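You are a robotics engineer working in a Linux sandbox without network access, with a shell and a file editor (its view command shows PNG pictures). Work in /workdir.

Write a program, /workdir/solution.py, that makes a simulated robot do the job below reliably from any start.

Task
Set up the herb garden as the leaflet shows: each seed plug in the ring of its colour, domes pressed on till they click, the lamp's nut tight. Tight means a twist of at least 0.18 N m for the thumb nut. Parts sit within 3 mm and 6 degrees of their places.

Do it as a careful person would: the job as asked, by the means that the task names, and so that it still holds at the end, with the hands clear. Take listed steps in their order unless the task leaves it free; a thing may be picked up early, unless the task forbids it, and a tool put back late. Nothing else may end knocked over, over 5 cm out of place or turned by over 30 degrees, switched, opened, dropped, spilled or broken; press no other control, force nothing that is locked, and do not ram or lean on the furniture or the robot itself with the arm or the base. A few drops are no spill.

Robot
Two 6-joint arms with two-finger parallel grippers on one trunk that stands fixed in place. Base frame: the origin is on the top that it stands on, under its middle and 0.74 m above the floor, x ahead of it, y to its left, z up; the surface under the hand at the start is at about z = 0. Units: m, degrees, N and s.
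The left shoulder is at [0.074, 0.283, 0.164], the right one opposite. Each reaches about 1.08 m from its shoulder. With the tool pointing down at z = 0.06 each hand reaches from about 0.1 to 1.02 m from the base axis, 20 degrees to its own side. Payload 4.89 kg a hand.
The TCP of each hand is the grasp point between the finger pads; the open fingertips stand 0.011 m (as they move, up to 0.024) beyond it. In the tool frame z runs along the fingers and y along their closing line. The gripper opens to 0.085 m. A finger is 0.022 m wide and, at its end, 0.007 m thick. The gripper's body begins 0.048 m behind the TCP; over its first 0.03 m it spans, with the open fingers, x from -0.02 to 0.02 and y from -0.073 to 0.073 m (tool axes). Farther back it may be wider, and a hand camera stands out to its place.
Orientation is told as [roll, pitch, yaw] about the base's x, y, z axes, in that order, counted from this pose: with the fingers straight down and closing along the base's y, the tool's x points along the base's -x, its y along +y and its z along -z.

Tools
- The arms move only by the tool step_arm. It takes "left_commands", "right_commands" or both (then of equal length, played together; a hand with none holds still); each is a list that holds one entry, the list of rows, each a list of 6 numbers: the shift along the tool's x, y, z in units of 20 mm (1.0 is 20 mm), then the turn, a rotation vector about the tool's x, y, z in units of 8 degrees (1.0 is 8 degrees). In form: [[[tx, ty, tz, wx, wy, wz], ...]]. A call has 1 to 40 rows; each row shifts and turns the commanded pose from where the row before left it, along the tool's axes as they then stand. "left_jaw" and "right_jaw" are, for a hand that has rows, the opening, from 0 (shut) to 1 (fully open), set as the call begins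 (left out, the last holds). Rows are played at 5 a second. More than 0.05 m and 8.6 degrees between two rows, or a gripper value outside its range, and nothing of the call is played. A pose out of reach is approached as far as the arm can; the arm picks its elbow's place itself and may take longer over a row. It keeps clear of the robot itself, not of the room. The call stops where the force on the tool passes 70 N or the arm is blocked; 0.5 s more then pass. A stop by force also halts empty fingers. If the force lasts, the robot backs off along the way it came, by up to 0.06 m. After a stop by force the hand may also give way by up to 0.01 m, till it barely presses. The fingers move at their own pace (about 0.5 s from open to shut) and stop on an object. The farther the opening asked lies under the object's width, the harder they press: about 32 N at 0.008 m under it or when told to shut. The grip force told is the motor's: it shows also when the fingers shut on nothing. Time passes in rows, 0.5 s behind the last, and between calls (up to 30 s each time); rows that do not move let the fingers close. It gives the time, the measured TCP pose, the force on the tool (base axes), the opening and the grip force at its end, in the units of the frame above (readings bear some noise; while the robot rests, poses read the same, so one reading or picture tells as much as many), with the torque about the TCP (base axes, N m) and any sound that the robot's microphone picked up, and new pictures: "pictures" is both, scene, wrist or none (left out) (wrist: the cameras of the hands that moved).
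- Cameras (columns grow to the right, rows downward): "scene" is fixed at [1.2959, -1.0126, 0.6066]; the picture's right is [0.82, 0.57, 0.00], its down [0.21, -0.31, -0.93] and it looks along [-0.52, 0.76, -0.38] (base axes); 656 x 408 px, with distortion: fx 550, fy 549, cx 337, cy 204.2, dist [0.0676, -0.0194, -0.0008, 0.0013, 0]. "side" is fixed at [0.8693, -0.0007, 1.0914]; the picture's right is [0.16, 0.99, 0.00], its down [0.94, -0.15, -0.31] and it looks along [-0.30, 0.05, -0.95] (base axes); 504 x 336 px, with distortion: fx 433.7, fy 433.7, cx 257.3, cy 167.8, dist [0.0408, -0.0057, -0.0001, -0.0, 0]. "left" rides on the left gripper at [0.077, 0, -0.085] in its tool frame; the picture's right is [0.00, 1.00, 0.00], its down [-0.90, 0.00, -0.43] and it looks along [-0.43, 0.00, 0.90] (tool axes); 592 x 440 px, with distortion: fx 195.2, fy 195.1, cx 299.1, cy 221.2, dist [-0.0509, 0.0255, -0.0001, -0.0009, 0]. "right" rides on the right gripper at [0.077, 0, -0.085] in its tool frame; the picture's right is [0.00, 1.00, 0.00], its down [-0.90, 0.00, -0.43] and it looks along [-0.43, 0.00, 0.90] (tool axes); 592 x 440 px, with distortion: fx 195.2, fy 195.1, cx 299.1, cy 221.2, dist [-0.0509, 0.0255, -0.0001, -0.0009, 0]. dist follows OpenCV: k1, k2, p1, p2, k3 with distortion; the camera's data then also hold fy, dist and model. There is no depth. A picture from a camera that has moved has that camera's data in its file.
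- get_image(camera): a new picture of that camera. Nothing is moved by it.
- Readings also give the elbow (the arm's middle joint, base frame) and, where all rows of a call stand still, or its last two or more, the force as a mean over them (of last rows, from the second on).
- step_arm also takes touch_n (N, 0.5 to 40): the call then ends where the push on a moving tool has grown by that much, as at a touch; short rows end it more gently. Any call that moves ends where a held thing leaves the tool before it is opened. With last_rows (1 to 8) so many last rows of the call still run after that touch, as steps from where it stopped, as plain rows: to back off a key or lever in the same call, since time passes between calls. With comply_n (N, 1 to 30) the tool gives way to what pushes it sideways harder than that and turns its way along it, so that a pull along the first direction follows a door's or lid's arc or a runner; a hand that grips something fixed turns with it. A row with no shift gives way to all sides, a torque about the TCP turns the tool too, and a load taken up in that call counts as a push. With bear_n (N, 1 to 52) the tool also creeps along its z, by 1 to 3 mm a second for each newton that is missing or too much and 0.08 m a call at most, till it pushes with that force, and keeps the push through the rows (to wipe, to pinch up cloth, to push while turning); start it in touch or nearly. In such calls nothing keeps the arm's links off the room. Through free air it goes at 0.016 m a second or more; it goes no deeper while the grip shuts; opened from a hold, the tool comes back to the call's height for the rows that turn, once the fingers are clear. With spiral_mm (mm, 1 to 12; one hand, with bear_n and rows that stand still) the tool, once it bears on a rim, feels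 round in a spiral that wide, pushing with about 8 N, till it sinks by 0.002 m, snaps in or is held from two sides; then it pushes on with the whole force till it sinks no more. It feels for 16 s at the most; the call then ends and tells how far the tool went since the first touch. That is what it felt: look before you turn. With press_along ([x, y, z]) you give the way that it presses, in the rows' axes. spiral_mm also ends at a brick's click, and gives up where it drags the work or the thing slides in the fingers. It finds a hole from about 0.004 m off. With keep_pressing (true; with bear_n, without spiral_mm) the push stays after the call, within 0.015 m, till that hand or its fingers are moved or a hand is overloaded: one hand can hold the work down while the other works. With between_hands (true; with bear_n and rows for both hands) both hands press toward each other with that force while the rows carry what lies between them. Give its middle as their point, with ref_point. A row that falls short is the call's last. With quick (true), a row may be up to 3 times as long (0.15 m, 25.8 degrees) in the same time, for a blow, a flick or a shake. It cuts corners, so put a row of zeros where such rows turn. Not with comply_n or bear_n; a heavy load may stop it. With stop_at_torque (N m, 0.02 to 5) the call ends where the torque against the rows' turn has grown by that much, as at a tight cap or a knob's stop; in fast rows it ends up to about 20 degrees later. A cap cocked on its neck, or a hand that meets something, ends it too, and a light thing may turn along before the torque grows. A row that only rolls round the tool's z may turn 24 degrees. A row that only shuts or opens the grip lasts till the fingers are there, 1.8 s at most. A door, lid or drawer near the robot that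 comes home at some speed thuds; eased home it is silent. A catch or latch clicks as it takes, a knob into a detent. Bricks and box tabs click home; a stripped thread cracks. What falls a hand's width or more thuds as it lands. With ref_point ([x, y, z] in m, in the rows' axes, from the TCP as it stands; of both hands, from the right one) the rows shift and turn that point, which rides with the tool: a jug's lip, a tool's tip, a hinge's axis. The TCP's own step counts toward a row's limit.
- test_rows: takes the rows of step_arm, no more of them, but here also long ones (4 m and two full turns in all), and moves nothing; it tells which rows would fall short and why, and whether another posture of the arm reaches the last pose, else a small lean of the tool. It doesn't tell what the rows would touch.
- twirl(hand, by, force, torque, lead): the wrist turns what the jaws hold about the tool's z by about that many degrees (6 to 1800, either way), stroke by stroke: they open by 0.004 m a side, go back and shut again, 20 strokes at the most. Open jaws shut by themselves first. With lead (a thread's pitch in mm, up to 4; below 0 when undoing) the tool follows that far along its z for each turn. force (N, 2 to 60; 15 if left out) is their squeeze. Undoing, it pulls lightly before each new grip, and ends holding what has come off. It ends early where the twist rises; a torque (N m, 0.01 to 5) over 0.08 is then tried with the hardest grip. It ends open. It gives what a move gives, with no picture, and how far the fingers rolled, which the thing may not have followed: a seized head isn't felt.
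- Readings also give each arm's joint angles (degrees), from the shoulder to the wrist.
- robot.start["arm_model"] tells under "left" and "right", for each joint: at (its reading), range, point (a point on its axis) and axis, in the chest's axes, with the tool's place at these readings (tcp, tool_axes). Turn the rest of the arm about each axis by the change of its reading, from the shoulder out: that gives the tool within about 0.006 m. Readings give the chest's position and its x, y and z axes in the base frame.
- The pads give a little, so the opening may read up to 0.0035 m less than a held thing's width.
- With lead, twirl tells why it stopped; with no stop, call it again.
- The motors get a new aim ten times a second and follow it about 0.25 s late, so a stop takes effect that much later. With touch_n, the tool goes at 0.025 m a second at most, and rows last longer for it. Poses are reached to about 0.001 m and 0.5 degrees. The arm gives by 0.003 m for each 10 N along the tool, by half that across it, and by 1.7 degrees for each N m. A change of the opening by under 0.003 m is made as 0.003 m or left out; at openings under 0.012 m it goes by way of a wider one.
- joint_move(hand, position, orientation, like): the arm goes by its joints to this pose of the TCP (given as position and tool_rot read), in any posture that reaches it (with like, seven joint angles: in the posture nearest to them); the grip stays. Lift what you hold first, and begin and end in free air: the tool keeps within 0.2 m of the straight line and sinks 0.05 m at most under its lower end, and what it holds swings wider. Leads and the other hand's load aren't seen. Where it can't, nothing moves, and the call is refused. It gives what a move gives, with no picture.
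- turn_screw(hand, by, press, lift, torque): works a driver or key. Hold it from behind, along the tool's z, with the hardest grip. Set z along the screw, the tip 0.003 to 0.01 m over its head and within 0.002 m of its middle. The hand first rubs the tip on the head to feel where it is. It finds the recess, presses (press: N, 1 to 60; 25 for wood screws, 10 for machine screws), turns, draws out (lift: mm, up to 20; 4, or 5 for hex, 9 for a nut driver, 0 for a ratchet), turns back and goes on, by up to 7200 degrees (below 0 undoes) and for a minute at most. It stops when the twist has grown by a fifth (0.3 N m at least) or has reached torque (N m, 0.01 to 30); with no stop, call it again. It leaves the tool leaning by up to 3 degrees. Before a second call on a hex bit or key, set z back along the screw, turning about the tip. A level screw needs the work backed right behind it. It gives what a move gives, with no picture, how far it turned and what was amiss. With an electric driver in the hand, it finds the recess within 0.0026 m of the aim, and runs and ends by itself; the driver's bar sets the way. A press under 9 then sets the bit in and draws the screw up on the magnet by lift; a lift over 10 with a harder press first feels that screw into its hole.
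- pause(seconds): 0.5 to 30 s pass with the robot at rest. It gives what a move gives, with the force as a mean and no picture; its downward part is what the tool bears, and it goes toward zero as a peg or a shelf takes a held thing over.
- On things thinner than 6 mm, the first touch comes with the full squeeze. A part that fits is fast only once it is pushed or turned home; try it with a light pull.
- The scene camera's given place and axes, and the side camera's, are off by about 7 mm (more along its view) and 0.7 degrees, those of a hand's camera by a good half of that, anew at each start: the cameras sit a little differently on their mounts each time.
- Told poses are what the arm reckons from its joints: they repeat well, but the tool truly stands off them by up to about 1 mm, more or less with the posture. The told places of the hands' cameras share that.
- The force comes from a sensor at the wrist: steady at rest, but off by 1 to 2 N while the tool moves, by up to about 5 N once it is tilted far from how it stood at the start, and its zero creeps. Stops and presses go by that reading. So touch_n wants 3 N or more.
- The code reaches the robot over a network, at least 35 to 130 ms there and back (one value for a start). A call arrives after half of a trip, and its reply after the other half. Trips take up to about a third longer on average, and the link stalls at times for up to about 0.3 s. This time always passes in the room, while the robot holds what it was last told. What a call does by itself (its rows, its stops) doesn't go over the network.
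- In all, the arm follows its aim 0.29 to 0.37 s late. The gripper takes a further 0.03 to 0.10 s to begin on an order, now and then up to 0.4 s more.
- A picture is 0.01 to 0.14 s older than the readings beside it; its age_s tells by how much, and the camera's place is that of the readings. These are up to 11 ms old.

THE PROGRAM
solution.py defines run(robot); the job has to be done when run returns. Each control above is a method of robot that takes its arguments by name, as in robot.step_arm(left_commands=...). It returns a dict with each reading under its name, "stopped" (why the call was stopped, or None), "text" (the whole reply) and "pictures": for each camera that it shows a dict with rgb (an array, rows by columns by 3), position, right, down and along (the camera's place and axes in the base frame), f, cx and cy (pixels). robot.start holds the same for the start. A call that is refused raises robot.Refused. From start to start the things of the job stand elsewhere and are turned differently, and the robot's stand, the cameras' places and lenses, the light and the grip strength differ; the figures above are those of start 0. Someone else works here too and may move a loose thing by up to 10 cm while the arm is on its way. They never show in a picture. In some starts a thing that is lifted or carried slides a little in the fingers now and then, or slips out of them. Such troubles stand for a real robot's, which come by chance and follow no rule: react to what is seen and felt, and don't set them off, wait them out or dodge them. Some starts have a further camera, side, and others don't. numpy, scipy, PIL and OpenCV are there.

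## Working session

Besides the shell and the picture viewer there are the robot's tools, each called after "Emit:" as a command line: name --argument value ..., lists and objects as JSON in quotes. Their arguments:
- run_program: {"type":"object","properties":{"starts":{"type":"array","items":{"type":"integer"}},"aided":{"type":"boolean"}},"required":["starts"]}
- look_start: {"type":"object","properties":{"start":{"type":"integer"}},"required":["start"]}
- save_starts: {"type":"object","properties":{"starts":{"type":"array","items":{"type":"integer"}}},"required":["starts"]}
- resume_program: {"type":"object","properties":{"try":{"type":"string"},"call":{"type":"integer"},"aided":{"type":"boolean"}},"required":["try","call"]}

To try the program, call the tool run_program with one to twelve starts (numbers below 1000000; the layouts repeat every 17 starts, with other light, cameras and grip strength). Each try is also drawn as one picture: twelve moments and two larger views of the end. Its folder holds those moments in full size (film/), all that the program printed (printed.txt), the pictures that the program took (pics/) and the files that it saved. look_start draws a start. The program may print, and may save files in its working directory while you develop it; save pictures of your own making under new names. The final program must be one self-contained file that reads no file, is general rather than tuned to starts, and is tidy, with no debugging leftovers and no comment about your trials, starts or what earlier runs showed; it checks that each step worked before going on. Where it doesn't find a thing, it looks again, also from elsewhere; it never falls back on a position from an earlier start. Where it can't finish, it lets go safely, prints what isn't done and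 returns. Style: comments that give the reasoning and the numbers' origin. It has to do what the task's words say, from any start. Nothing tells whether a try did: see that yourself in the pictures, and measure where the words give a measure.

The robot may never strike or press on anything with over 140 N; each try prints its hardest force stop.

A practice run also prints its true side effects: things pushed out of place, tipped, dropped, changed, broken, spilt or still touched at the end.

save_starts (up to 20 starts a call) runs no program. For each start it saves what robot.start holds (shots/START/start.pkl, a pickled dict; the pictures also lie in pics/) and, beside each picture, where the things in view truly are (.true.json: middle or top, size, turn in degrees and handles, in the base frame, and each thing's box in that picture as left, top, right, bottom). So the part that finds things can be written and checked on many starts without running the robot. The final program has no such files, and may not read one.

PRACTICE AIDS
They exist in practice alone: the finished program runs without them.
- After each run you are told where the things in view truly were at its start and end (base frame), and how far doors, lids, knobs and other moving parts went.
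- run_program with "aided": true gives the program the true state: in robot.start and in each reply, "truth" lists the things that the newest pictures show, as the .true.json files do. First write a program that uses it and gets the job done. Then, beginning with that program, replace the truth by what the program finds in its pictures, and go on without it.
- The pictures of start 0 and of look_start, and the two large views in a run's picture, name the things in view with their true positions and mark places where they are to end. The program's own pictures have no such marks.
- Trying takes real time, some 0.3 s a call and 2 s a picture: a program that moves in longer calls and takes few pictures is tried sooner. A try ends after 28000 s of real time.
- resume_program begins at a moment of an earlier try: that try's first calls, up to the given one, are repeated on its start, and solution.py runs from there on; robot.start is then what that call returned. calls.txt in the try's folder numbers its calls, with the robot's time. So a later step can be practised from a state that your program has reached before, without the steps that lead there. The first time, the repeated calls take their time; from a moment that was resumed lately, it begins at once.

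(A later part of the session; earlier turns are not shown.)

Emit:
run_program --starts '[1016,1024,1028,1033,1034,1035,1036,1037,1038,1039,1040,1041]' --aided true

```text
start 1016: the program ran to its end; ended at 970 s after 357 calls; force stops 0; side effects: none; picture: runs/026_start1016/film.png
truly, at the start (base frame, m): herb tank middle [0.5, -0.055, 0.038], turned -36.0 degrees; planting deck middle [0.396, -0.374, 0.016], turned 92.0 degrees; net basket middle [0.496, -0.461, 0.035], turned 92.0 degrees; basil seed plug middle [0.56, 0.314, 0.04], turned 93.0 degrees; net basket middle [0.493, -0.371, 0.035], turned 92.0 degrees; chive seed plug middle [0.566, 0.179, 0.04], turned 93.0 degrees; net basket middle [0.491, -0.282, 0.035], turned 92.0 degrees; catnip seed plug middle [0.563, 0.246, 0.04], turned 93.0 degrees; lamp post middle [0.491, 0.276, 0.022], turned -177.0 degrees; grow lamp middle [0.391, 0.271, 0.019], turned 93.0 degrees; clear dome middle [0.572, -0.458, 0.023], turned 92.0 degrees; clear dome middle [0.569, -0.369, 0.023], turned 92.0 degrees; clear dome middle [0.566, -0.279, 0.023], turned 92.0 degrees; thumb nut middle [0.557, 0.379, 0.013], turned 93.0 degrees; herb garden tray middle [0.469, 0.275, 0.009], turned 93.0 degrees; herb garden tray middle [0.471, -0.372, 0.008], turned 92.0 degrees
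truly, at the end (base frame, m): herb tank middle [0.499, -0.055, 0.038], turned -36.0 degrees; planting deck middle [0.492, -0.064, 0.079], turned -36.0 degrees; net basket middle [0.561, -0.106, 0.074], turned 56.0 degrees; basil seed plug middle [0.431, -0.013, 0.083], turned 41.0 degrees; net basket middle [0.496, -0.06, 0.074], turned 148.0 degrees; chive seed plug middle [0.496, -0.06, 0.083], turned 74.0 degrees; net basket middle [0.431, -0.013, 0.074], turned 130.0 degrees; catnip seed plug middle [0.561, -0.106, 0.083], turned 53.0 degrees; lamp post middle [0.531, -0.011, 0.139], turned -36.0 degrees; grow lamp middle [0.511, -0.037, 0.228], turned -37.0 degrees; clear dome middle [0.561, -0.106, 0.116], turned 110.0 degrees; clear dome middle [0.431, -0.013, 0.116], turned 141.0 degrees; clear dome middle [0.496, -0.06, 0.116], turned 128.0 degrees; thumb nut middle [0.53, -0.012, 0.246], turned 32.0 degrees; herb garden tray middle [0.469, 0.275, 0.009], turned 93.0 degrees; herb garden tray middle [0.471, -0.372, 0.008], turned 92.0 degrees
[57] The deck has to be tried again: the deck is not in the fingers.
[68] The deck has to be tried again: the basket was not where it had been seen.
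[357] The herb garden is set up.
[357] calls 357 cpu 116 wall 1198
[357] steps ended at [97, 114, 132, 150, 167, 184, 200, 221, 240, 266, 296, 315, 342]

start 1024: the program ran to its end; ended at 924 s after 332 calls; force stops 0; side effects: none; picture: runs/026_start1024/film.png
truly, at the start (base frame, m): herb tank middle [0.532, -0.114, 0.038], turned -158.0 degrees; planting deck middle [0.453, -0.406, 0.016], turned 83.0 degrees; net basket middle [0.538, -0.507, 0.035], turned 83.0 degrees; basil seed plug middle [0.634, 0.264, 0.04], turned 88.0 degrees; net basket middle [0.55, -0.418, 0.035], turned 83.0 degrees; chive seed plug middle [0.628, 0.129, 0.04], turned 88.0 degrees; net basket middle [0.561, -0.33, 0.035], turned 83.0 degrees; catnip seed plug middle [0.631, 0.196, 0.04], turned 88.0 degrees; lamp post middle [0.562, 0.232, 0.022], turned 178.0 degrees; grow lamp middle [0.462, 0.236, 0.019], turned 88.0 degrees; clear dome middle [0.614, -0.517, 0.023], turned 83.0 degrees; clear dome middle [0.625, -0.428, 0.023], turned 83.0 degrees; clear dome middle [0.636, -0.339, 0.023], turned 83.0 degrees; thumb nut middle [0.636, 0.329, 0.013], turned 88.0 degrees; herb garden tray middle [0.54, 0.233, 0.009], turned 88.0 degrees; herb garden tray middle [0.528, -0.416, 0.008], turned 83.0 degrees
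truly, at the end (base frame, m): herb tank middle [0.532, -0.114, 0.038], turned -158.0 degrees; planting deck middle [0.527, -0.102, 0.079], turned -158.0 degrees; net basket middle [0.531, -0.108, 0.074], turned 134.0 degrees; basil seed plug middle [0.604, -0.076, 0.083], turned 51.0 degrees; net basket middle [0.604, -0.077, 0.074], turned 122.0 degrees; chive seed plug middle [0.531, -0.108, 0.083], turned 61.0 degrees; net basket middle [0.456, -0.138, 0.074], turned 102.0 degrees; catnip seed plug middle [0.457, -0.138, 0.083], turned 50.0 degrees; lamp post middle [0.552, -0.164, 0.139], turned 22.0 degrees; grow lamp middle [0.539, -0.134, 0.228], turned -158.0 degrees; clear dome middle [0.456, -0.138, 0.116], turned 132.0 degrees; clear dome middle [0.604, -0.077, 0.116], turned 121.0 degrees; clear dome middle [0.531, -0.108, 0.116], turned 107.0 degrees; thumb nut middle [0.551, -0.163, 0.246], turned 32.0 degrees; herb garden tray middle [0.528, -0.416, 0.008], turned 83.0 degrees; green shorts middle [0.286, -0.712, 0.036], its own corners (two of the hem, then the upper outer ends) [[0.246, -0.76, 0.005], [0.356, -0.741, 0.005], [0.373, -0.763, 0.03], [0.243, -0.803, 0.009]], the middle of its top edge [0.371, -0.72, 0.049], 19% lying open
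[148] test drop of the orange plug 0.09 0 [0.632 0.197 0.13 ]
[151] The orange plug has to be tried again: the orange plug is not in the fingers.
[246] test drop of the post 0.08 0 [0.561 0.234 0.102]
[249] The post has to be tried again: the post is not in the fingers.
[332] The herb garden is set up.
[332] calls 332 cpu 99 wall 1095
[332] steps ended at [52, 70, 86, 104, 121, 137, 172, 195, 215, 236, 287, 306, 331]

start 1028: the program ran to its end; ended at 989 s after 349 calls; force stops 0; side effects: none; picture: runs/026_start1028/film.png
truly, at the start (base frame, m): herb tank middle [0.549, -0.111, 0.038], turned -172.0 degrees; planting deck middle [0.451, -0.407, 0.016], turned 84.0 degrees; net basket middle [0.539, -0.505, 0.035], turned 84.0 degrees; basil seed plug middle [0.628, 0.237, 0.04], turned 94.0 degrees; net basket middle [0.548, -0.416, 0.035], turned 84.0 degrees; chive seed plug middle [0.637, 0.102, 0.04], turned 94.0 degrees; net basket middle [0.557, -0.327, 0.035], turned 84.0 degrees; catnip seed plug middle [0.633, 0.169, 0.04], turned 94.0 degrees; lamp post middle [0.561, 0.198, 0.022], turned -176.0 degrees; grow lamp middle [0.46, 0.191, 0.019], turned 94.0 degrees; clear dome middle [0.615, -0.512, 0.023], turned 84.0 degrees; clear dome middle [0.624, -0.423, 0.023], turned 84.0 degrees; clear dome middle [0.632, -0.334, 0.023], turned 84.0 degrees; thumb nut middle [0.624, 0.302, 0.013], turned 94.0 degrees; herb garden tray middle [0.539, 0.196, 0.009], turned 94.0 degrees; herb garden tray middle [0.526, -0.414, 0.008], turned 84.0 degrees
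truly, at the end (base frame, m): herb tank middle [0.487, -0.043, 0.038], turned -172.0 degrees; planting deck middle [0.486, -0.032, 0.079], turned -172.0 degrees; net basket middle [0.408, -0.048, 0.074], turned 137.0 degrees; basil seed plug middle [0.568, -0.027, 0.083], turned 72.0 degrees; net basket middle [0.567, -0.026, 0.074], turned 119.0 degrees; chive seed plug middle [0.489, -0.038, 0.083], turned 73.0 degrees; net basket middle [0.488, -0.037, 0.074], turned 114.0 degrees; catnip seed plug middle [0.409, -0.047, 0.083], turned 72.0 degrees; lamp post middle [0.495, -0.097, 0.139], turned 8.0 degrees; grow lamp middle [0.49, -0.065, 0.228], turned -173.0 degrees; clear dome middle [0.408, -0.048, 0.116], turned 135.0 degrees; clear dome middle [0.567, -0.026, 0.116], turned 123.0 degrees; clear dome middle [0.488, -0.037, 0.116], turned 120.0 degrees; thumb nut middle [0.495, -0.096, 0.246], turned 34.0 degrees; herb garden tray middle [0.526, -0.414, 0.008], turned 84.0 degrees
[9] Looking again: the tank is not where it was seen.
[248] test drop of the post 0.06 15 [0.562 0.197 0.093]
[249]    # 249 ['heard: thud']
[251] The post has to be tried again: the post is not in the fingers.
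[274] The post has to be tried again: the fingers met something on the way to the post.
[349] The herb garden is set up.
[349] calls 349 cpu 101 wall 1130
[349] steps ended at [77, 93, 110, 126, 143, 160, 176, 196, 215, 236, 291, 311, 334]

start 1033: the program ran to its end; ended at 792 s after 368 calls; force stops 0; side effects: none; picture: runs/026_start1033/film.png
truly, at the start (base frame, m): herb tank middle [0.5, -0.055, 0.038], turned -36.0 degrees; planting deck middle [0.396, -0.374, 0.016], turned 92.0 degrees; net basket middle [0.496, -0.461, 0.035], turned 92.0 degrees; basil seed plug middle [0.56, 0.314, 0.04], turned 93.0 degrees; net basket middle [0.493, -0.371, 0.035], turned 92.0 degrees; chive seed plug middle [0.566, 0.179, 0.04], turned 93.0 degrees; net basket middle [0.491, -0.282, 0.035], turned 92.0 degrees; catnip seed plug middle [0.563, 0.246, 0.04], turned 93.0 degrees; lamp post middle [0.491, 0.276, 0.022], turned -177.0 degrees; grow lamp middle [0.391, 0.271, 0.019], turned 93.0 degrees; clear dome middle [0.572, -0.458, 0.023], turned 92.0 degrees; clear dome middle [0.569, -0.369, 0.023], turned 92.0 degrees; clear dome middle [0.566, -0.279, 0.023], turned 92.0 degrees; thumb nut middle [0.557, 0.379, 0.013], turned 93.0 degrees; herb garden tray middle [0.471, -0.372, 0.008], turned 92.0 degrees; herb garden tray middle [0.469, 0.275, 0.009], turned 93.0 degrees
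truly, at the end (base frame, m): herb tank middle [0.505, -0.05, 0.038], turned -36.0 degrees; planting deck middle [0.499, -0.059, 0.079], turned -36.0 degrees; net basket middle [0.503, -0.053, 0.074], turned 123.0 degrees; basil seed plug middle [0.437, -0.009, 0.083], turned 47.0 degrees; net basket middle [0.437, -0.008, 0.074], turned 126.0 degrees; chive seed plug middle [0.503, -0.054, 0.083], turned 60.0 degrees; net basket middle [0.567, -0.102, 0.074], turned 121.0 degrees; catnip seed plug middle [0.566, -0.102, 0.083], turned 63.0 degrees; lamp post middle [0.396, -0.344, 0.012], turned -20.0 degrees; grow lamp middle [0.391, 0.271, 0.019], turned 93.0 degrees; clear dome middle [0.567, -0.102, 0.116], turned 115.0 degrees; clear dome middle [0.437, -0.008, 0.116], turned 139.0 degrees; clear dome middle [0.503, -0.053, 0.116], turned 132.0 degrees; thumb nut middle [0.557, 0.379, 0.013], turned 93.0 degrees; herb garden tray middle [0.469, 0.275, 0.009], turned 93.0 degrees; herb garden tray middle [0.471, -0.372, 0.008], turned 92.0 degrees
[57] test drop of the deck -0.5 0 [ 0.418 -0.29   0.11 ]
[60] The deck has to be tried again: the deck is not in the fingers.
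[288]    # 288 ['heard: thud']
[288] The post has to be tried again: the post is not in the fingers.
[312]    # 312 ['the right wrist leant on something, up to 69 N']
[312] The post has to be tried again: the fingers met something on the way to the post.
[318]    # 318 ['the right wrist leant on something, up to 74 N']
[318] The post has to be tried again: the fingers met something on the way to the post.
[319]    # 319 ['the right wrist leant on something, up to 7 N']
[331] The post has to be tried again: the post could not be taken as it lay.
[337]    # 337 ['the right wrist leant on something, up to 81 N']
[337] The post has to be tried again: the fingers met something on the way to the post.
[338]    # 338 ['the right wrist leant on something, up to 9 N']
[343]    # 343 ['the right wrist leant on something, up to 79 N']
[343] The post has to be tried again: the fingers met something on the way to the post.
[354] The post has to be tried again: the post could not be taken as it lay.
[354] Gave up: the post could not be fitted.
[368] Not done: post, lamp, thumb nut.
[368] calls 368 cpu 95 wall 851
[368] steps ended at [90, 112, 136, 165, 182, 199, 215, 236, 256, 277]

start 1034: the program ran to its end; ended at 520 s after 213 calls; force stops 0; side effects: none; picture: runs/026_start1034/film.png
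truly, at the start (base frame, m): herb tank middle [0.546, -0.012, 0.038], turned -47.0 degrees; planting deck middle [0.449, -0.319, 0.016], turned 89.0 degrees; net basket middle [0.545, -0.41, 0.035], turned 89.0 degrees; basil seed plug middle [0.607, 0.33, 0.04], turned 90.0 degrees; net basket middle [0.546, -0.32, 0.035], turned 89.0 degrees; chive seed plug middle [0.607, 0.195, 0.04], turned 90.0 degrees; net basket middle [0.547, -0.231, 0.035], turned 89.0 degrees; catnip seed plug middle [0.607, 0.262, 0.04], turned 90.0 degrees; lamp post middle [0.537, 0.296, 0.022], turned -180.0 degrees; grow lamp middle [0.436, 0.295, 0.019], turned 90.0 degrees; clear dome middle [0.621, -0.411, 0.023], turned 89.0 degrees; clear dome middle [0.622, -0.321, 0.023], turned 89.0 degrees; clear dome middle [0.623, -0.232, 0.023], turned 89.0 degrees; thumb nut middle [0.607, 0.395, 0.013], turned 90.0 degrees; herb garden tray middle [0.515, 0.295, 0.009], turned 90.0 degrees; herb garden tray middle [0.524, -0.32, 0.008], turned 89.0 degrees
truly, at the end (base frame, m): herb tank middle [0.546, -0.011, 0.038], turned -47.0 degrees; planting deck middle [0.539, -0.019, 0.079], turned -47.0 degrees; net basket middle [0.488, 0.043, 0.074], turned 132.0 degrees; basil seed plug middle [0.607, 0.33, 0.04], turned 90.0 degrees; net basket middle [0.546, -0.32, 0.035], turned 89.0 degrees; chive seed plug middle [0.607, 0.195, 0.04], turned 90.0 degrees; net basket middle [0.564, -0.26, 0.035], turned 87.0 degrees; catnip seed plug middle [0.607, 0.262, 0.04], turned 90.0 degrees; lamp post middle [0.537, 0.296, 0.022], turned -180.0 degrees; grow lamp middle [0.436, 0.295, 0.019], turned 90.0 degrees; clear dome middle [0.621, -0.411, 0.023], turned 89.0 degrees; clear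 dome middle [0.622, -0.321, 0.023], turned 89.0 degrees; clear dome middle [0.623, -0.232, 0.023], turned 89.0 degrees; thumb nut middle [0.607, 0.395, 0.013], turned 90.0 degrees; herb garden tray middle [0.524, -0.32, 0.008], turned 89.0 degrees; herb garden tray middle [0.515, 0.295, 0.009], turned 90.0 degrees
[55] test drop of the deck -0.7 0 [ 0.473 -0.14   0.11 ]
[58] The deck has to be tried again: the deck is not in the fingers.
[124] The purple basket has to be tried again: the fingers met something on the way to the basket.
[136] The purple basket has to be tried again: the fingers met something on the way to the basket.
[149] The purple basket has to be tried again: the fingers met something on the way to the basket.
[161] The purple basket has to be tried again: the fingers met something on the way to the basket.
[175] The purple basket has to be tried again: the fingers met something on the way to the basket.
[187] The purple basket has to be tried again: the fingers met something on the way to the basket.
[200] The purple basket has to be tried again: the fingers met something on the way to the basket.
[200] Gave up: the purple basket could not be fitted.
[213] Not done: purple basket, orange basket, green plug, purple plug, orange plug, green dome, purple dome, orange dome, post, lamp, thumb nut.
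[213] calls 213 cpu 84 wall 563
[213] steps ended at [88, 112]

start 1035: the program ran to its end; ended at 965 s after 349 calls; force stops 0; side effects: none; picture: runs/026_start1035/film.png
truly, at the start (base frame, m): herb tank middle [0.521, -0.013, 0.038], turned 88.0 degrees; planting deck middle [0.451, -0.332, 0.016], turned 94.0 degrees; net basket middle [0.555, -0.414, 0.035], turned 94.0 degrees; basil seed plug middle [0.61, 0.361, 0.04], turned 87.0 degrees; net basket middle [0.548, -0.325, 0.035], turned 94.0 degrees; chive seed plug middle [0.603, 0.227, 0.04], turned 87.0 degrees; net basket middle [0.541, -0.235, 0.035], turned 94.0 degrees; catnip seed plug middle [0.607, 0.294, 0.04], turned 87.0 degrees; lamp post middle [0.539, 0.331, 0.022], turned 177.0 degrees; grow lamp middle [0.438, 0.336, 0.019], turned 87.0 degrees; clear dome middle [0.631, -0.408, 0.023], turned 94.0 degrees; clear dome middle [0.624, -0.319, 0.023], turned 94.0 degrees; clear dome middle [0.617, -0.229, 0.023], turned 94.0 degrees; thumb nut middle [0.614, 0.426, 0.013], turned 87.0 degrees; herb garden tray middle [0.517, 0.331, 0.009], turned 87.0 degrees; herb garden tray middle [0.526, -0.326, 0.008], turned 94.0 degrees
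truly, at the end (base frame, m): herb tank middle [0.52, -0.013, 0.038], turned 88.0 degrees; planting deck middle [0.532, -0.013, 0.079], turned 88.0 degrees; net basket middle [0.524, -0.092, 0.074], turned 123.0 degrees; basil seed plug middle [0.524, -0.093, 0.083], turned 39.0 degrees; net basket middle [0.527, -0.013, 0.074], turned 130.0 degrees; chive seed plug middle [0.527, -0.013, 0.083], turned 68.0 degrees; net basket middle [0.529, 0.068, 0.074], turned 123.0 degrees; catnip seed plug middle [0.529, 0.068, 0.083], turned 70.0 degrees; lamp post middle [0.466, -0.012, 0.139], turned -92.0 degrees; grow lamp middle [0.499, -0.014, 0.228], turned 87.0 degrees; clear dome middle [0.524, -0.092, 0.116], turned 137.0 degrees; clear dome middle [0.527, -0.013, 0.116], turned 124.0 degrees; clear dome middle [0.529, 0.068, 0.116], turned 119.0 degrees; thumb nut middle [0.468, -0.012, 0.246], turned 36.0 degrees; herb garden leaflet middle [0.227, -0.103, 0.133], turned 96.0 degrees; herb garden tray middle [0.526, -0.326, 0.008], turned 94.0 degrees
[56] test drop of the deck -0.9 0 [ 0.608 -0.021  0.111]
[59] The deck has to be tried again: the deck is not in the fingers.
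[76] The deck has to be tried again: the deck could not be taken as it lay.
[349] The herb garden is set up.
[349] calls 349 cpu 82 wall 1127
[349] steps ended at [96, 115, 132, 150, 168, 184, 200, 220, 238, 261, 290, 310, 335]

start 1036: the program ran to its end; ended at 1042 s after 363 calls; force stops 0; side effects: none; picture: runs/026_start1036/film.png
truly, at the start (base frame, m): herb tank middle [0.524, -0.069, 0.038], turned 8.0 degrees; planting deck middle [0.432, -0.401, 0.016], turned 90.0 degrees; net basket middle [0.529, -0.491, 0.035], turned 90.0 degrees; basil seed plug middle [0.605, 0.271, 0.04], turned 88.0 degrees; net basket middle [0.529, -0.401, 0.035], turned 90.0 degrees; chive seed plug middle [0.6, 0.136, 0.04], turned 88.0 degrees; net basket middle [0.529, -0.311, 0.035], turned 90.0 degrees; catnip seed plug middle [0.603, 0.203, 0.04], turned 88.0 degrees; lamp post middle [0.534, 0.239, 0.022], turned 178.0 degrees; grow lamp middle [0.433, 0.242, 0.019], turned 88.0 degrees; clear dome middle [0.605, -0.491, 0.023], turned 90.0 degrees; clear dome middle [0.605, -0.401, 0.023], turned 90.0 degrees; clear dome middle [0.605, -0.311, 0.023], turned 90.0 degrees; thumb nut middle [0.607, 0.336, 0.013], turned 88.0 degrees; herb garden tray middle [0.512, 0.239, 0.009], turned 88.0 degrees; herb garden tray middle [0.507, -0.401, 0.008], turned 90.0 degrees
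truly, at the end (base frame, m): herb tank middle [0.524, -0.069, 0.038], turned 8.0 degrees; planting deck middle [0.526, -0.081, 0.079], turned 8.0 degrees; net basket middle [0.526, -0.076, 0.074], turned 129.0 degrees; basil seed plug middle [0.447, -0.087, 0.083], turned 49.0 degrees; net basket middle [0.447, -0.087, 0.074], turned 128.0 degrees; chive seed plug middle [0.526, -0.076, 0.083], turned 64.0 degrees; net basket middle [0.606, -0.065, 0.074], turned 121.0 degrees; catnip seed plug middle [0.606, -0.065, 0.083], turned 67.0 degrees; lamp post middle [0.516, -0.016, 0.139], turned 8.0 degrees; grow lamp middle [0.521, -0.048, 0.228], turned 7.0 degrees; clear dome middle [0.526, -0.076, 0.116], turned 128.0 degrees; clear dome middle [0.447, -0.087, 0.116], turned 129.0 degrees; clear dome middle [0.606, -0.065, 0.116], turned 112.0 degrees; thumb nut middle [0.517, -0.017, 0.246], turned 28.0 degrees; herb garden tray middle [0.507, -0.401, 0.008], turned 90.0 degrees; herb garden tray middle [0.512, 0.239, 0.009], turned 88.0 degrees
[92] The purple basket has to be tried again: the basket was not where it had been seen.
[248] test drop of the post -0.4 0 [0.522 0.203 0.238]
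[249]    # 249 ['heard: thud']
[251] The post has to be tried again: the post is not in the fingers.
[363] The herb garden is set up.
[363] calls 363 cpu 132 wall 1195
[363] steps ended at [67, 84, 111, 128, 146, 162, 179, 200, 219, 239, 307, 324, 348]

start 1037: the program ran to its end; ended at 943 s after 337 calls; force stops 0; side effects: none; picture: runs/026_start1037/film.png
truly, at the start (base frame, m): herb tank middle [0.515, -0.074, 0.038], turned 7.0 degrees; planting deck middle [0.44, -0.315, 0.016], turned 90.0 degrees; net basket middle [0.537, -0.405, 0.035], turned 90.0 degrees; basil seed plug middle [0.636, 0.336, 0.04], turned 89.0 degrees; net basket middle [0.537, -0.315, 0.035], turned 90.0 degrees; chive seed plug middle [0.634, 0.201, 0.04], turned 89.0 degrees; net basket middle [0.537, -0.225, 0.035], turned 90.0 degrees; catnip seed plug middle [0.635, 0.268, 0.04], turned 89.0 degrees; lamp post middle [0.566, 0.303, 0.022], turned 179.0 degrees; grow lamp middle [0.465, 0.305, 0.019], turned 89.0 degrees; clear dome middle [0.613, -0.405, 0.023], turned 90.0 degrees; clear dome middle [0.613, -0.315, 0.023], turned 90.0 degrees; clear dome middle [0.613, -0.225, 0.023], turned 90.0 degrees; thumb nut middle [0.638, 0.401, 0.013], turned 89.0 degrees; herb garden tray middle [0.544, 0.303, 0.009], turned 89.0 degrees; herb garden tray middle [0.515, -0.315, 0.008], turned 90.0 degrees
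truly, at the end (base frame, m): herb tank middle [0.515, -0.074, 0.038], turned 7.0 degrees; planting deck middle [0.517, -0.086, 0.079], turned 7.0 degrees; net basket middle [0.438, -0.089, 0.074], turned 134.0 degrees; basil seed plug middle [0.437, -0.089, 0.083], turned 53.0 degrees; net basket middle [0.517, -0.079, 0.074], turned 109.0 degrees; chive seed plug middle [0.518, -0.079, 0.083], turned 63.0 degrees; net basket middle [0.597, -0.07, 0.074], turned 107.0 degrees; catnip seed plug middle [0.597, -0.07, 0.083], turned 64.0 degrees; lamp post middle [0.509, -0.02, 0.139], turned -173.0 degrees; grow lamp middle [0.513, -0.052, 0.228], turned 6.0 degrees; clear dome middle [0.438, -0.089, 0.116], turned 128.0 degrees; clear dome middle [0.517, -0.079, 0.116], turned 116.0 degrees; clear dome middle [0.597, -0.07, 0.116], turned 95.0 degrees; thumb nut middle [0.509, -0.022, 0.246], turned 10.0 degrees; herb garden leaflet middle [0.227, -0.101, 0.133], turned 96.0 degrees; herb garden tray middle [0.515, -0.315, 0.008], turned 90.0 degrees
[239] test drop of the post -0.6 0 [0.517 0.142 0.227]
[240]    # 240 ['heard: thud']
[242] The post has to be tried again: the post is not in the fingers.
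[337] The herb garden is set up.
[337] calls 337 cpu 90 wall 1107
[337] steps ended at [65, 81, 97, 113, 131, 147, 164, 187, 208, 228, 279, 298, 323]

start 1038: the program ran to its end; ended at 1020 s after 348 calls; force stops 0; side effects: none; picture: runs/026_start1038/film.png
truly, at the start (base frame, m): herb tank middle [0.528, -0.111, 0.038], turned 166.0 degrees; planting deck middle [0.448, -0.426, 0.016], turned 96.0 degrees; net basket middle [0.554, -0.504, 0.035], turned 96.0 degrees; basil seed plug middle [0.629, 0.232, 0.04], turned 91.0 degrees; net basket middle [0.544, -0.415, 0.035], turned 96.0 degrees; chive seed plug middle [0.631, 0.097, 0.04], turned 91.0 degrees; net basket middle [0.535, -0.326, 0.035], turned 96.0 degrees; catnip seed plug middle [0.63, 0.164, 0.04], turned 91.0 degrees; lamp post middle [0.56, 0.197, 0.022], turned -179.0 degrees; grow lamp middle [0.459, 0.196, 0.019], turned 91.0 degrees; clear dome middle [0.63, -0.496, 0.023], turned 96.0 degrees; clear dome middle [0.62, -0.407, 0.023], turned 96.0 degrees; clear dome middle [0.61, -0.318, 0.023], turned 96.0 degrees; thumb nut middle [0.629, 0.297, 0.013], turned 91.0 degrees; herb garden tray middle [0.523, -0.417, 0.008], turned 96.0 degrees; herb garden tray middle [0.538, 0.196, 0.009], turned 91.0 degrees
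truly, at the end (base frame, m): herb tank middle [0.526, -0.11, 0.038], turned 166.0 degrees; planting deck middle [0.529, -0.098, 0.079], turned 165.0 degrees; net basket middle [0.527, -0.104, 0.074], turned 145.0 degrees; basil seed plug middle [0.605, -0.124, 0.083], turned 63.0 degrees; net basket middle [0.605, -0.124, 0.074], turned 120.0 degrees; chive seed plug middle [0.528, -0.104, 0.083], turned 62.0 degrees; net basket middle [0.449, -0.084, 0.074], turned 136.0 degrees; catnip seed plug middle [0.449, -0.083, 0.083], turned 58.0 degrees; lamp post middle [0.513, -0.162, 0.139], turned 166.0 degrees; grow lamp middle [0.521, -0.131, 0.228], turned 164.0 degrees; clear dome middle [0.527, -0.104, 0.116], turned 139.0 degrees; clear dome middle [0.605, -0.124, 0.116], turned 127.0 degrees; clear dome middle [0.449, -0.084, 0.116], turned 126.0 degrees; thumb nut middle [0.513, -0.161, 0.246], turned 27.0 degrees; herb garden tray middle [0.523, -0.417, 0.008], turned 96.0 degrees; green shorts middle [0.286, -0.712, 0.036], its own corners (two of the hem, then the upper outer ends) [[0.246, -0.76, 0.005], [0.356, -0.741, 0.005], [0.373, -0.763, 0.03], [0.243, -0.803, 0.009]], the middle of its top edge [0.371, -0.72, 0.049], 19% lying open
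[242] test drop of the post -0.85 0 [ 0.515 -0.151  0.259]
[246] The post has to be tried again: the left hand has met something.
[259] The post has to be tried again: the post was not where it had been seen.
[348] The herb garden is set up.
[348] calls 348 cpu 95 wall 1154
[348] steps ended at [73, 92, 109, 125, 143, 159, 176, 195, 213, 232, 290, 310, 333]

start 1039: the program ran to its end; ended at 970 s after 356 calls; force stops 0; side effects: none; picture: runs/026_start1039/film.png
truly, at the start (base frame, m): herb tank middle [0.463, -0.093, 0.038], turned -33.0 degrees; planting deck middle [0.386, -0.408, 0.016], turned 89.0 degrees; net basket middle [0.481, -0.5, 0.035], turned 89.0 degrees; basil seed plug middle [0.568, 0.238, 0.04], turned 87.0 degrees; net basket middle [0.483, -0.41, 0.035], turned 89.0 degrees; chive seed plug middle [0.56, 0.103, 0.04], turned 87.0 degrees; net basket middle [0.486, -0.321, 0.035], turned 89.0 degrees; catnip seed plug middle [0.564, 0.17, 0.04], turned 87.0 degrees; lamp post middle [0.496, 0.207, 0.022], turned 177.0 degrees; grow lamp middle [0.396, 0.213, 0.019], turned 87.0 degrees; clear dome middle [0.557, -0.502, 0.023], turned 89.0 degrees; clear dome middle [0.559, -0.412, 0.023], turned 89.0 degrees; clear dome middle [0.562, -0.323, 0.023], turned 89.0 degrees; thumb nut middle [0.572, 0.303, 0.013], turned 87.0 degrees; herb garden tray middle [0.474, 0.208, 0.009], turned 87.0 degrees; herb garden tray middle [0.461, -0.41, 0.008], turned 89.0 degrees
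truly, at the end (base frame, m): herb tank middle [0.463, -0.093, 0.038], turned -33.0 degrees; planting deck middle [0.457, -0.103, 0.079], turned -33.0 degrees; net basket middle [0.528, -0.142, 0.074], turned 121.0 degrees; basil seed plug middle [0.394, -0.055, 0.083], turned 53.0 degrees; net basket middle [0.461, -0.099, 0.074], turned 117.0 degrees; chive seed plug middle [0.461, -0.099, 0.083], turned 70.0 degrees; net basket middle [0.394, -0.055, 0.074], turned 130.0 degrees; catnip seed plug middle [0.529, -0.141, 0.083], turned 49.0 degrees; lamp post middle [0.492, -0.047, 0.139], turned -33.0 degrees; grow lamp middle [0.474, -0.074, 0.228], turned -34.0 degrees; clear dome middle [0.528, -0.142, 0.116], turned 137.0 degrees; clear dome middle [0.394, -0.055, 0.116], turned 139.0 degrees; clear dome middle [0.461, -0.099, 0.116], turned 119.0 degrees; thumb nut middle [0.492, -0.048, 0.246], turned 19.0 degrees; herb garden tray middle [0.461, -0.41, 0.008], turned 89.0 degrees; herb garden tray middle [0.474, 0.208, 0.009], turned 87.0 degrees
[225] The post has to be tried again: the post could not be taken as it lay.
[263] test drop of the lamp -0.5 0 [0.404 0.14  0.291]
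[264]    # 264 ['heard: thud']
[266] The lamp has to be tried again: the lamp is not in the fingers.
[277] The lamp has to be tried again: the fingers met something on the way to the lamp.
[283] The lamp has to be tried again: the fingers met something on the way to the lamp.
[283] The lamp has to be tried again: the lamp could not be taken as it lay.
[356] The herb garden is set up.
[356] calls 356 cpu 96 wall 1164
[356] steps ended at [54, 70, 87, 104, 121, 137, 153, 173, 192, 213, 254, 300, 341]

start 1040: the program ran to its end; ended at 2026 s after 1137 calls; force stops 0; side effects: none; picture: runs/026_start1040/film.png
truly, at the start (base frame, m): herb tank middle [0.512, -0.121, 0.038], turned 90.0 degrees; planting deck middle [0.435, -0.43, 0.016], turned 92.0 degrees; net basket middle [0.535, -0.517, 0.035], turned 92.0 degrees; basil seed plug middle [0.618, 0.244, 0.04], turned 89.0 degrees; net basket middle [0.532, -0.428, 0.035], turned 92.0 degrees; chive seed plug middle [0.615, 0.109, 0.04], turned 89.0 degrees; net basket middle [0.529, -0.338, 0.035], turned 92.0 degrees; catnip seed plug middle [0.616, 0.176, 0.04], turned 89.0 degrees; lamp post middle [0.547, 0.211, 0.022], turned 179.0 degrees; grow lamp middle [0.447, 0.212, 0.019], turned 89.0 degrees; clear dome middle [0.611, -0.515, 0.023], turned 92.0 degrees; clear dome middle [0.608, -0.425, 0.023], turned 92.0 degrees; clear dome middle [0.605, -0.336, 0.023], turned 92.0 degrees; thumb nut middle [0.619, 0.309, 0.013], turned 89.0 degrees; herb garden tray middle [0.525, 0.211, 0.009], turned 89.0 degrees; herb garden tray middle [0.51, -0.428, 0.008], turned 92.0 degrees
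truly, at the end (base frame, m): herb tank middle [0.513, -0.121, 0.038], turned 90.0 degrees; planting deck middle [0.524, -0.12, 0.079], turned 90.0 degrees; net basket middle [0.518, -0.039, 0.074], turned 151.0 degrees; basil seed plug middle [0.518, -0.201, 0.083], turned 43.0 degrees; net basket middle [0.518, -0.201, 0.074], turned 120.0 degrees; chive seed plug middle [0.518, -0.12, 0.083], turned 61.0 degrees; net basket middle [0.519, -0.12, 0.074], turned 105.0 degrees; catnip seed plug middle [0.518, -0.039, 0.083], turned 69.0 degrees; lamp post middle [0.459, -0.12, 0.139], turned 90.0 degrees; grow lamp middle [0.492, -0.118, 0.233], turned -89.0 degrees; clear dome middle [0.518, -0.039, 0.116], turned 137.0 degrees; clear dome middle [0.518, -0.201, 0.116], turned 117.0 degrees; clear dome middle [0.519, -0.12, 0.116], turned 107.0 degrees; thumb nut middle [0.617, 0.31, 0.013], turned 89.0 degrees; herb garden leaflet middle [0.221, -0.137, 0.133], turned 82.0 degrees; herb garden tray middle [0.51, -0.428, 0.008], turned 92.0 degrees
[260]    # 260 ['the left forearm leant on something, up to 11 N']
[261]    # 261 ['the left forearm leant on something, up to 8 N']
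[262]    # 262 ['the left forearm leant on something, up to 8 N']
[272] test drop of the lamp -0.8 0 [ 0.531 -0.025  0.29 ]
[273]    # 273 ['heard: thud, thud']
[275] The lamp has to be tried again: the lamp is not in the fingers.
[288] The lamp has to be tried again: the fingers met something on the way to the lamp.
[294] The lamp has to be tried again: the fingers met something on the way to the lamp.
[301] The lamp has to be tried again: the fingers met something on the way to the lamp.
[310] The lamp has to be tried again: the fingers met something on the way to the lamp.
[322] The lamp has to be tried again: the lamp could not be taken as it lay.
[451] The thumb nut has to be tried again: the nut does not go in.
[563] The thumb nut has to be tried again: the nut does not go in.
[679] The thumb nut has to be tried again: the nut does not go in.
[791] The thumb nut has to be tried again: the nut does not go in.
[899] The thumb nut has to be tried again: the nut does not go in.
[1011] The thumb nut has to be tried again: the nut does not go in.
[1119] The thumb nut has to be tried again: the nut does not go in.
[1123] Gave up: the thumb nut could not be fitted.
[1137] Not done: thumb nut.
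[1137] calls 1137 cpu 190 wall 2672
[1137] steps ended at [67, 85, 101, 121, 138, 156, 172, 192, 211, 234, 264, 344]

start 1041: the program ran to its end; ended at 921 s after 338 calls; force stops 0; side effects: none; picture: runs/026_start1041/film.png
truly, at the start (base frame, m): herb tank middle [0.532, -0.113, 0.038], turned -158.0 degrees; planting deck middle [0.454, -0.406, 0.016], turned 83.0 degrees; net basket middle [0.538, -0.507, 0.035], turned 83.0 degrees; basil seed plug middle [0.633, 0.264, 0.04], turned 88.0 degrees; net basket middle [0.55, -0.418, 0.035], turned 83.0 degrees; chive seed plug middle [0.628, 0.129, 0.04], turned 88.0 degrees; net basket middle [0.561, -0.329, 0.035], turned 83.0 degrees; catnip seed plug middle [0.631, 0.196, 0.04], turned 88.0 degrees; lamp post middle [0.562, 0.233, 0.022], turned 178.0 degrees; grow lamp middle [0.462, 0.236, 0.019], turned 88.0 degrees; clear dome middle [0.614, -0.517, 0.023], turned 83.0 degrees; clear dome middle [0.625, -0.428, 0.023], turned 83.0 degrees; clear dome middle [0.637, -0.339, 0.023], turned 83.0 degrees; thumb nut middle [0.636, 0.329, 0.013], turned 88.0 degrees; herb garden tray middle [0.528, -0.415, 0.008], turned 83.0 degrees; herb garden tray middle [0.54, 0.233, 0.009], turned 88.0 degrees
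truly, at the end (base frame, m): herb tank middle [0.532, -0.113, 0.038], turned -158.0 degrees; planting deck middle [0.528, -0.103, 0.079], turned -157.0 degrees; net basket middle [0.605, -0.077, 0.074], turned 135.0 degrees; basil seed plug middle [0.605, -0.076, 0.083], turned 50.0 degrees; net basket middle [0.458, -0.139, 0.074], turned 24.0 degrees; chive seed plug middle [0.531, -0.108, 0.083], turned 64.0 degrees; net basket middle [0.531, -0.108, 0.074], turned 101.0 degrees; catnip seed plug middle [0.458, -0.138, 0.083], turned 55.0 degrees; lamp post middle [0.552, -0.163, 0.139], turned 22.0 degrees; grow lamp middle [0.54, -0.133, 0.228], turned -159.0 degrees; clear dome middle [0.458, -0.139, 0.116], turned 126.0 degrees; clear dome middle [0.605, -0.077, 0.116], turned 123.0 degrees; clear dome middle [0.531, -0.108, 0.116], turned 109.0 degrees; thumb nut middle [0.552, -0.162, 0.246], turned 31.0 degrees; herb garden tray middle [0.531, -0.413, 0.008], turned 83.0 degrees; green shorts middle [0.286, -0.712, 0.036], its own corners (two of the hem, then the upper outer ends) [[0.246, -0.76, 0.005], [0.356, -0.74, 0.005], [0.373, -0.763, 0.03], [0.243, -0.803, 0.009]], the middle of its top edge [0.371, -0.72, 0.049], 19% lying open
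[42] The deck has to be tried again: the basket was not where it had been seen.
[67] test drop of the basket -0.7 0 [ 0.639 -0.188  0.144]
[68]    # 68 ['heard: thud']
[70] The green basket has to be tried again: the basket is not in the fingers.
[306] test drop of the nut -0.6 0 [0.622 0.145 0.285]
[307]    # 307 ['heard: thud']
[309] The thumb nut has to be tried again: the nut is not in the fingers.
[338] The herb garden is set up.
[338] calls 338 cpu 116 wall 1134
[338] steps ended at [59, 92, 108, 141, 160, 177, 193, 215, 236, 258, 279, 298, 337]
```

```bash
cd /workdir/dev; cat lg.py; cat fs.py; python3 lg.py 026_start1033 277 345 | cut -c1-220
```

```text
"""print the raw log of a run: lg.py RUN from to"""
import sys,pickle,numpy as np
def brief(n,nm,args,r):
    if 'refused' in r: return '#%d %s REFUSED %s'%(n,nm,r['refused'])
    if nm=='get_image': return '#%d img %s'%(n,args['camera'])
    h='left' if 'left_commands' in args or args.get('hand')=='left' else 'right'
    return '#%d t%.0f %s%s r%d %s p%s %s F%s w%.1f g%.0f %s %s'%(n,r['t'],'' if nm=='step_arm' else nm+' ',h[0],len(args.get(h+'_commands',[[]])[0]),' '.join('%s=%s'%(k.replace(h+'_',''),round(v,3) if isinstance(v,float) else v) for k,v in args.items() if 'commands' not in k and k not in('press_along','hand')),np.round(np.array(r[h+'_position'])*1000,1).tolist(),r[h+'_tool_rot'],r[h+'_ft_force'],r[h+'_width']*1000,r[h+'_finger_force'],(r['stopped'] or '')[:60],[l for l in r['text'].split('\n') if l.startswith(('heard','fingers rolled')) or 'leant' in l] or '')
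if __name__=='__main__':
    st,log=pickle.load(open('/workdir/runs/%s/record.pkl'%sys.argv[1],'rb'))
    for i in range(int(sys.argv[2]),min(int(sys.argv[3]),len(log))+1): print(brief(i,*log[i-1][:3]).replace(', ',','))
"""the stored fits of a run.  fs.py RUN [from to] [show ids] [scale]"""
from rp import *
KINDS={k.name:k for k in (TANK,LEAFLET,SOCKET,*KIT)}
class Run:
    def __init__(s,run):
        s.R=Replay(run); s.fits=pickle.load(open(s.R.dir+'/fits.pkl','rb')); s.cache={}
    def view(s,spec):
        n,tool,op,mount=spec
        if n not in s.cache:
            p=list(s.R.log[n-1][2]['pictures'].values())[0]; c=cam(); c.mount=mount
            v=View(dict(p,rgb=cv2.imread(s.R.files[n])[:,:,::-1].copy()),c,tool,op); v.n=n; s.cache[n]=v
            if len(s.cache)>40: s.cache.pop(next(iter(s.cache)))
        return s.cache[n]
    def things(s,ts): return [Thing(KINDS[k],p.copy()) for k,p in ts]
    def truth(s,n): return s.R.log[n-1][2].get('truth',[])
    def line(s,i):
        f=s.fits[i]; t=s.things(f['after'])[0]; b=s.things(f['before'])[0]
        return 'fit[%d] %s v%s %.2f %s moved %s%s'%(i,f['who'],[v[0] for v in f['views']],f['sure'],desc(t),np.round((t.middle-b.middle)*1000,1).tolist(),vs_truth(t,s.truth(f['views'][-1][0])))
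    def show(s,ids,scale=2,crop=True,path='../tmp/a.png'):
        sheet([overlay(s.view(v),s.things(s.fits[i]['after']),s.things(s.fits[i]['others']),scale=scale,crop=crop,text='%d v%d %.2f'%(i,v[0],s.fits[i]['sure'])) for i in ids for v in s.fits[i]['views']],path,1800)
if __name__=='__main__':
    r=Run(sys.argv[1]); a,b=int(sys.argv[2]),int(sys.argv[3])
    for n in range(a,min(b,len(r.R.log))+1):
        if r.R.log[n-1][0]!='get_image':
            from lg import brief as br
            print(br(n,*r.R.log[n-1][:3]).replace(', ',',')[:200])
        F=[i for i,f in enumerate(r.fits) if f['n']==n]
        tr=[i for i in F if r.fits[i]['who']=='trial']
        keep=set(tr[:1]+sorted(tr,key=lambda i:-r.fits[i]['sure'])[:1])
        for i in F:
            f=r.fits[i]
            if (f['who']=='forget_moved' and f['sure']>.55) or (f['who']=='trial' and i not in keep): continue
            print('    ',r.line(i))
    if len(sys.argv)>4: r.show(list(map(int,sys.argv[4].split(','))),float(sys.argv[5]) if len(sys.argv)>5 else 2,crop=len(sys.argv)<=6)
#277 img right
#278 t603 r r24  p[350.5,-375.5,380.1] [-0.1,0.4,0.1] F[0.8,-0.1,-0.9] w58.4 g0  
#279 t610 l r32 jaw=0.376 p[487.2,301.0,119.7] [-0.3,36.2,93.1] F[0.8,0.5,-0.1] w32.0 g0  
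#280 img left
#281 t612 l r7  p[489.3,310.3,55.3] [-0.2,36.2,93.2] F[0.6,0.2,-0.6] w32.0 g0  
#282 img left
#283 t614 l r3  p[490.1,311.1,59.0] [-0.3,37.6,93.2] F[0.4,0.1,-0.9] w32.0 g0  
#284 t615 l r3  p[490.1,311.0,59.0] [-0.3,37.6,93.2] F[0.4,0.1,-0.8] w32.0 g0  
#285 t616 l r3  p[490.1,311.0,59.0] [-0.3,37.6,93.2] F[0.3,0.2,-0.6] w32.0 g0  
#286 t618 l r10 touch_n=4 p[489.4,311.1,36.2] [-0.3,37.6,93.2] F[0.3,0.3,-0.2] w32.0 g0  
#287 t620 l r4 jaw=0.0 p[489.4,311.1,36.2] [-0.3,37.6,93.2] F[0.1,0.1,0.2] w22.1 g35  
#288 t622 l r40  p[488.2,311.2,221.5] [-0.3,37.4,93.2] F[0.8,0.1,-0.6] w0.0 g28 stopped in row 8 (left hand): the held thing left the tool;  ['heard: thud']
#289 t624 l r3 jaw=1.0 p[488.2,311.1,221.5] [-0.3,37.5,93.2] F[0.9,0.1,-0.6] w85.1 g0  
#290 t629 l r23 jaw=1.0 p[530.1,233.6,239.5] [0.1,-0.3,-0.1] F[0.5,0.1,0.5] w85.1 g0  
#291 img left
#292 t632 l r7 jaw=1.0 p[530.1,313.5,239.7] [0.0,-0.3,-0.1] F[0.7,-0.3,0.1] w85.1 g0  
#293 img left
#294 t639 l r17  p[349.5,399.3,379.6] [0.1,-0.3,-0.1] F[0.4,0.0,0.2] w85.1 g0  
#295 t647 r r33 jaw=0.424 p[507.3,317.0,116.8] [0.5,0.2,100.9] F[0.6,0.3,-0.2] w36.5 g0  
#296 img right
#297 t649 r r9  p[534.6,263.2,52.6] [-0.1,0.4,100.4] F[0.6,-0.3,-0.7] w36.5 g0  
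#298 img right
#299 t651 r r3  p[533.2,265.2,55.6] [0.0,1.7,99.9] F[0.2,-0.6,-1.0] w36.5 g0  
#300 t652 r r3  p[534.1,265.5,56.6] [0.0,1.7,99.9] F[0.6,-0.3,-0.9] w36.5 g0  
#301 t654 r r9 touch_n=4 p[534.5,266.0,33.8] [0.0,1.7,99.9] F[0.6,-0.3,-0.7] w36.5 g0  
#302 t656 r r4 jaw=0.0 p[534.4,265.9,33.9] [0.0,1.7,99.9] F[0.5,-0.4,-0.1] w22.1 g34  
#303 t664 r r36  p[392.2,-354.5,120.8] [-3.5,0.5,70.6] F[0.4,-0.3,-0.8] w22.1 g36  
#304 t665 r r4  p[389.8,-354.2,46.0] [-3.5,0.5,70.6] F[0.1,-0.8,-0.9] w22.1 g35  
#305 t667 r r11 touch_n=4 p[389.9,-354.5,36.3] [-3.5,0.6,70.6] F[0.5,-0.3,-0.4] w22.1 g35 stopped in row 6 (right hand): the force on the tool changed 
#306 t669 r r3 jaw=0.378 p[389.9,-354.5,36.3] [-3.5,0.6,70.6] F[0.5,-0.2,-0.2] w32.0 g0  
#307 t673 r r19 jaw=0.376 p[421.5,-268.1,121.9] [0.1,60.2,70.7] F[1.9,-1.9,-0.3] w32.0 g0  
#308 img right
#309 t676 r r8  p[407.6,-303.5,52.4] [0.3,59.5,70.9] F[1.8,-1.6,0.6] w32.0 g0  
#310 img right
#311 t677 r r3  p[407.7,-303.5,49.4] [0.3,59.5,70.9] F[1.7,-1.9,0.6] w32.0 g0  
#312 t681 r r11 touch_n=4 p[409.2,-309.4,40.4] [-1.2,58.8,69.5] F[1.7,-1.1,-0.1] w32.0 g0 stopped in row 11 (right hand): the arm was blocked (hand on ['the right wrist leant on something,up to 69 N']
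#313 t683 r r8 jaw=0.376 p[418.8,-267.1,117.0] [0.8,59.7,71.5] F[1.9,-2.1,0.2] w32.0 g0  
#314 img right
#315 t686 r r8  p[407.6,-303.8,48.9] [0.2,60.1,70.8] F[2.3,-2.0,0.4] w32.0 g0  
#316 img right
#317 t687 r r3  p[407.6,-303.8,48.9] [0.9,60.4,71.5] F[1.7,-1.8,0.1] w32.0 g0  
#318 t689 r r9 touch_n=4 p[410.7,-302.4,35.7] [-0.6,59.8,70.1] F[1.6,-2.0,0.0] w32.0 g0 stopped in row 9 (right hand): the arm was blocked (hand on  ['the right wrist leant on something,up to 74 N']
#319 t694 r r18 jaw=0.424 p[424.1,-255.3,116.9] [0.3,0.1,70.7] F[-0.1,-0.3,-0.6] w36.0 g0  ['the right wrist leant on something,up to 7 N']
#320 img right
#321 t697 r r9  p[398.8,-328.6,50.4] [-0.2,0.2,70.7] F[0.5,-0.4,-0.4] w36.0 g0  
#322 img right
#323 t698 r r3  p[397.9,-329.6,50.4] [-0.3,-0.6,70.7] F[0.8,-0.3,0.0] w36.0 g0  
#324 t700 r r3  p[397.9,-329.6,50.4] [-0.3,-0.6,70.7] F[0.6,-0.7,-0.2] w36.0 g0  
#325 t701 r r3  p[397.9,-329.6,50.4] [-0.3,-0.6,70.7] F[0.8,-0.5,-0.4] w36.0 g0  
#326 t703 r r8 touch_n=4 p[397.8,-329.9,31.7] [-0.2,-0.6,70.7] F[0.5,-0.4,-0.6] w36.0 g0  
#327 t705 r r4 jaw=0.0 p[397.8,-329.9,31.8] [-0.2,-0.6,70.7] F[1.0,-0.3,-0.7] w22.1 g35  
#328 t707 r r8  p[400.2,-329.8,121.4] [-0.2,-0.6,70.7] F[0.6,-0.1,-1.8] w22.1 g34  
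#329 t708 r r4  p[400.0,-329.7,45.9] [-0.4,-0.2,70.8] F[0.6,-0.2,-1.0] w22.1 g35  
#330 t710 r r11 touch_n=4 p[400.5,-329.6,32.2] [-0.4,-0.3,70.8] F[0.4,-0.4,-0.1] w22.1 g35 stopped in row 8 (right hand): the force on the tool changed 
#331 t712 r r3 jaw=0.378 p[400.5,-329.6,32.2] [-0.4,-0.3,70.8] F[0.7,-0.5,-0.3] w32.0 g0  
#332 t717 r r21 jaw=0.376 p[422.4,-268.6,116.8] [-0.1,59.9,70.4] F[1.9,-1.6,0.2] w32.0 g0  
#333 img right
#334 t720 r r8  p[409.5,-304.0,49.2] [-0.1,59.9,70.4] F[2.0,-2.1,0.6] w32.0 g0  
#335 img right
#336 t721 r r3  p[409.5,-303.9,48.1] [-0.1,59.9,70.4] F[1.9,-2.2,0.9] w32.0 g0  
#337 t723 r r9 touch_n=4 p[413.9,-302.3,32.6] [-1.5,59.3,69.2] F[2.3,-1.9,0.7] w32.0 g0 stopped in row 9 (right hand): the arm was blocked (hand on  ['the right wrist leant on something,up to 81 N']
#338 t726 r r8 jaw=0.376 p[421.4,-267.8,114.6] [0.3,60.3,71.0] F[2.0,-2.2,0.4] w32.0 g0  ['the right wrist leant on something,up to 9 N']
#339 img right
#340 t728 r r8  p[408.7,-304.2,47.5] [0.4,61.0,71.5] F[1.7,-1.1,0.8] w32.0 g0  
#341 img right
#342 t730 r r3  p[408.6,-304.2,47.7] [0.4,61.0,71.5] F[1.7,-1.4,0.8] w32.0 g0  
#343 t733 r r9 touch_n=4 p[408.5,-309.3,43.1] [-1.4,60.1,69.9] F[1.9,-1.5,0.3] w32.0 g0 stopped in row 9 (right hand): the arm was blocked (hand on  ['the right wrist leant on something,up to 79 N']
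#344 t739 r r21 jaw=0.424 p[425.9,-255.9,116.8] [0.0,0.2,70.9] F[0.9,-0.7,-0.2] w36.0 g0  
#345 img right
```

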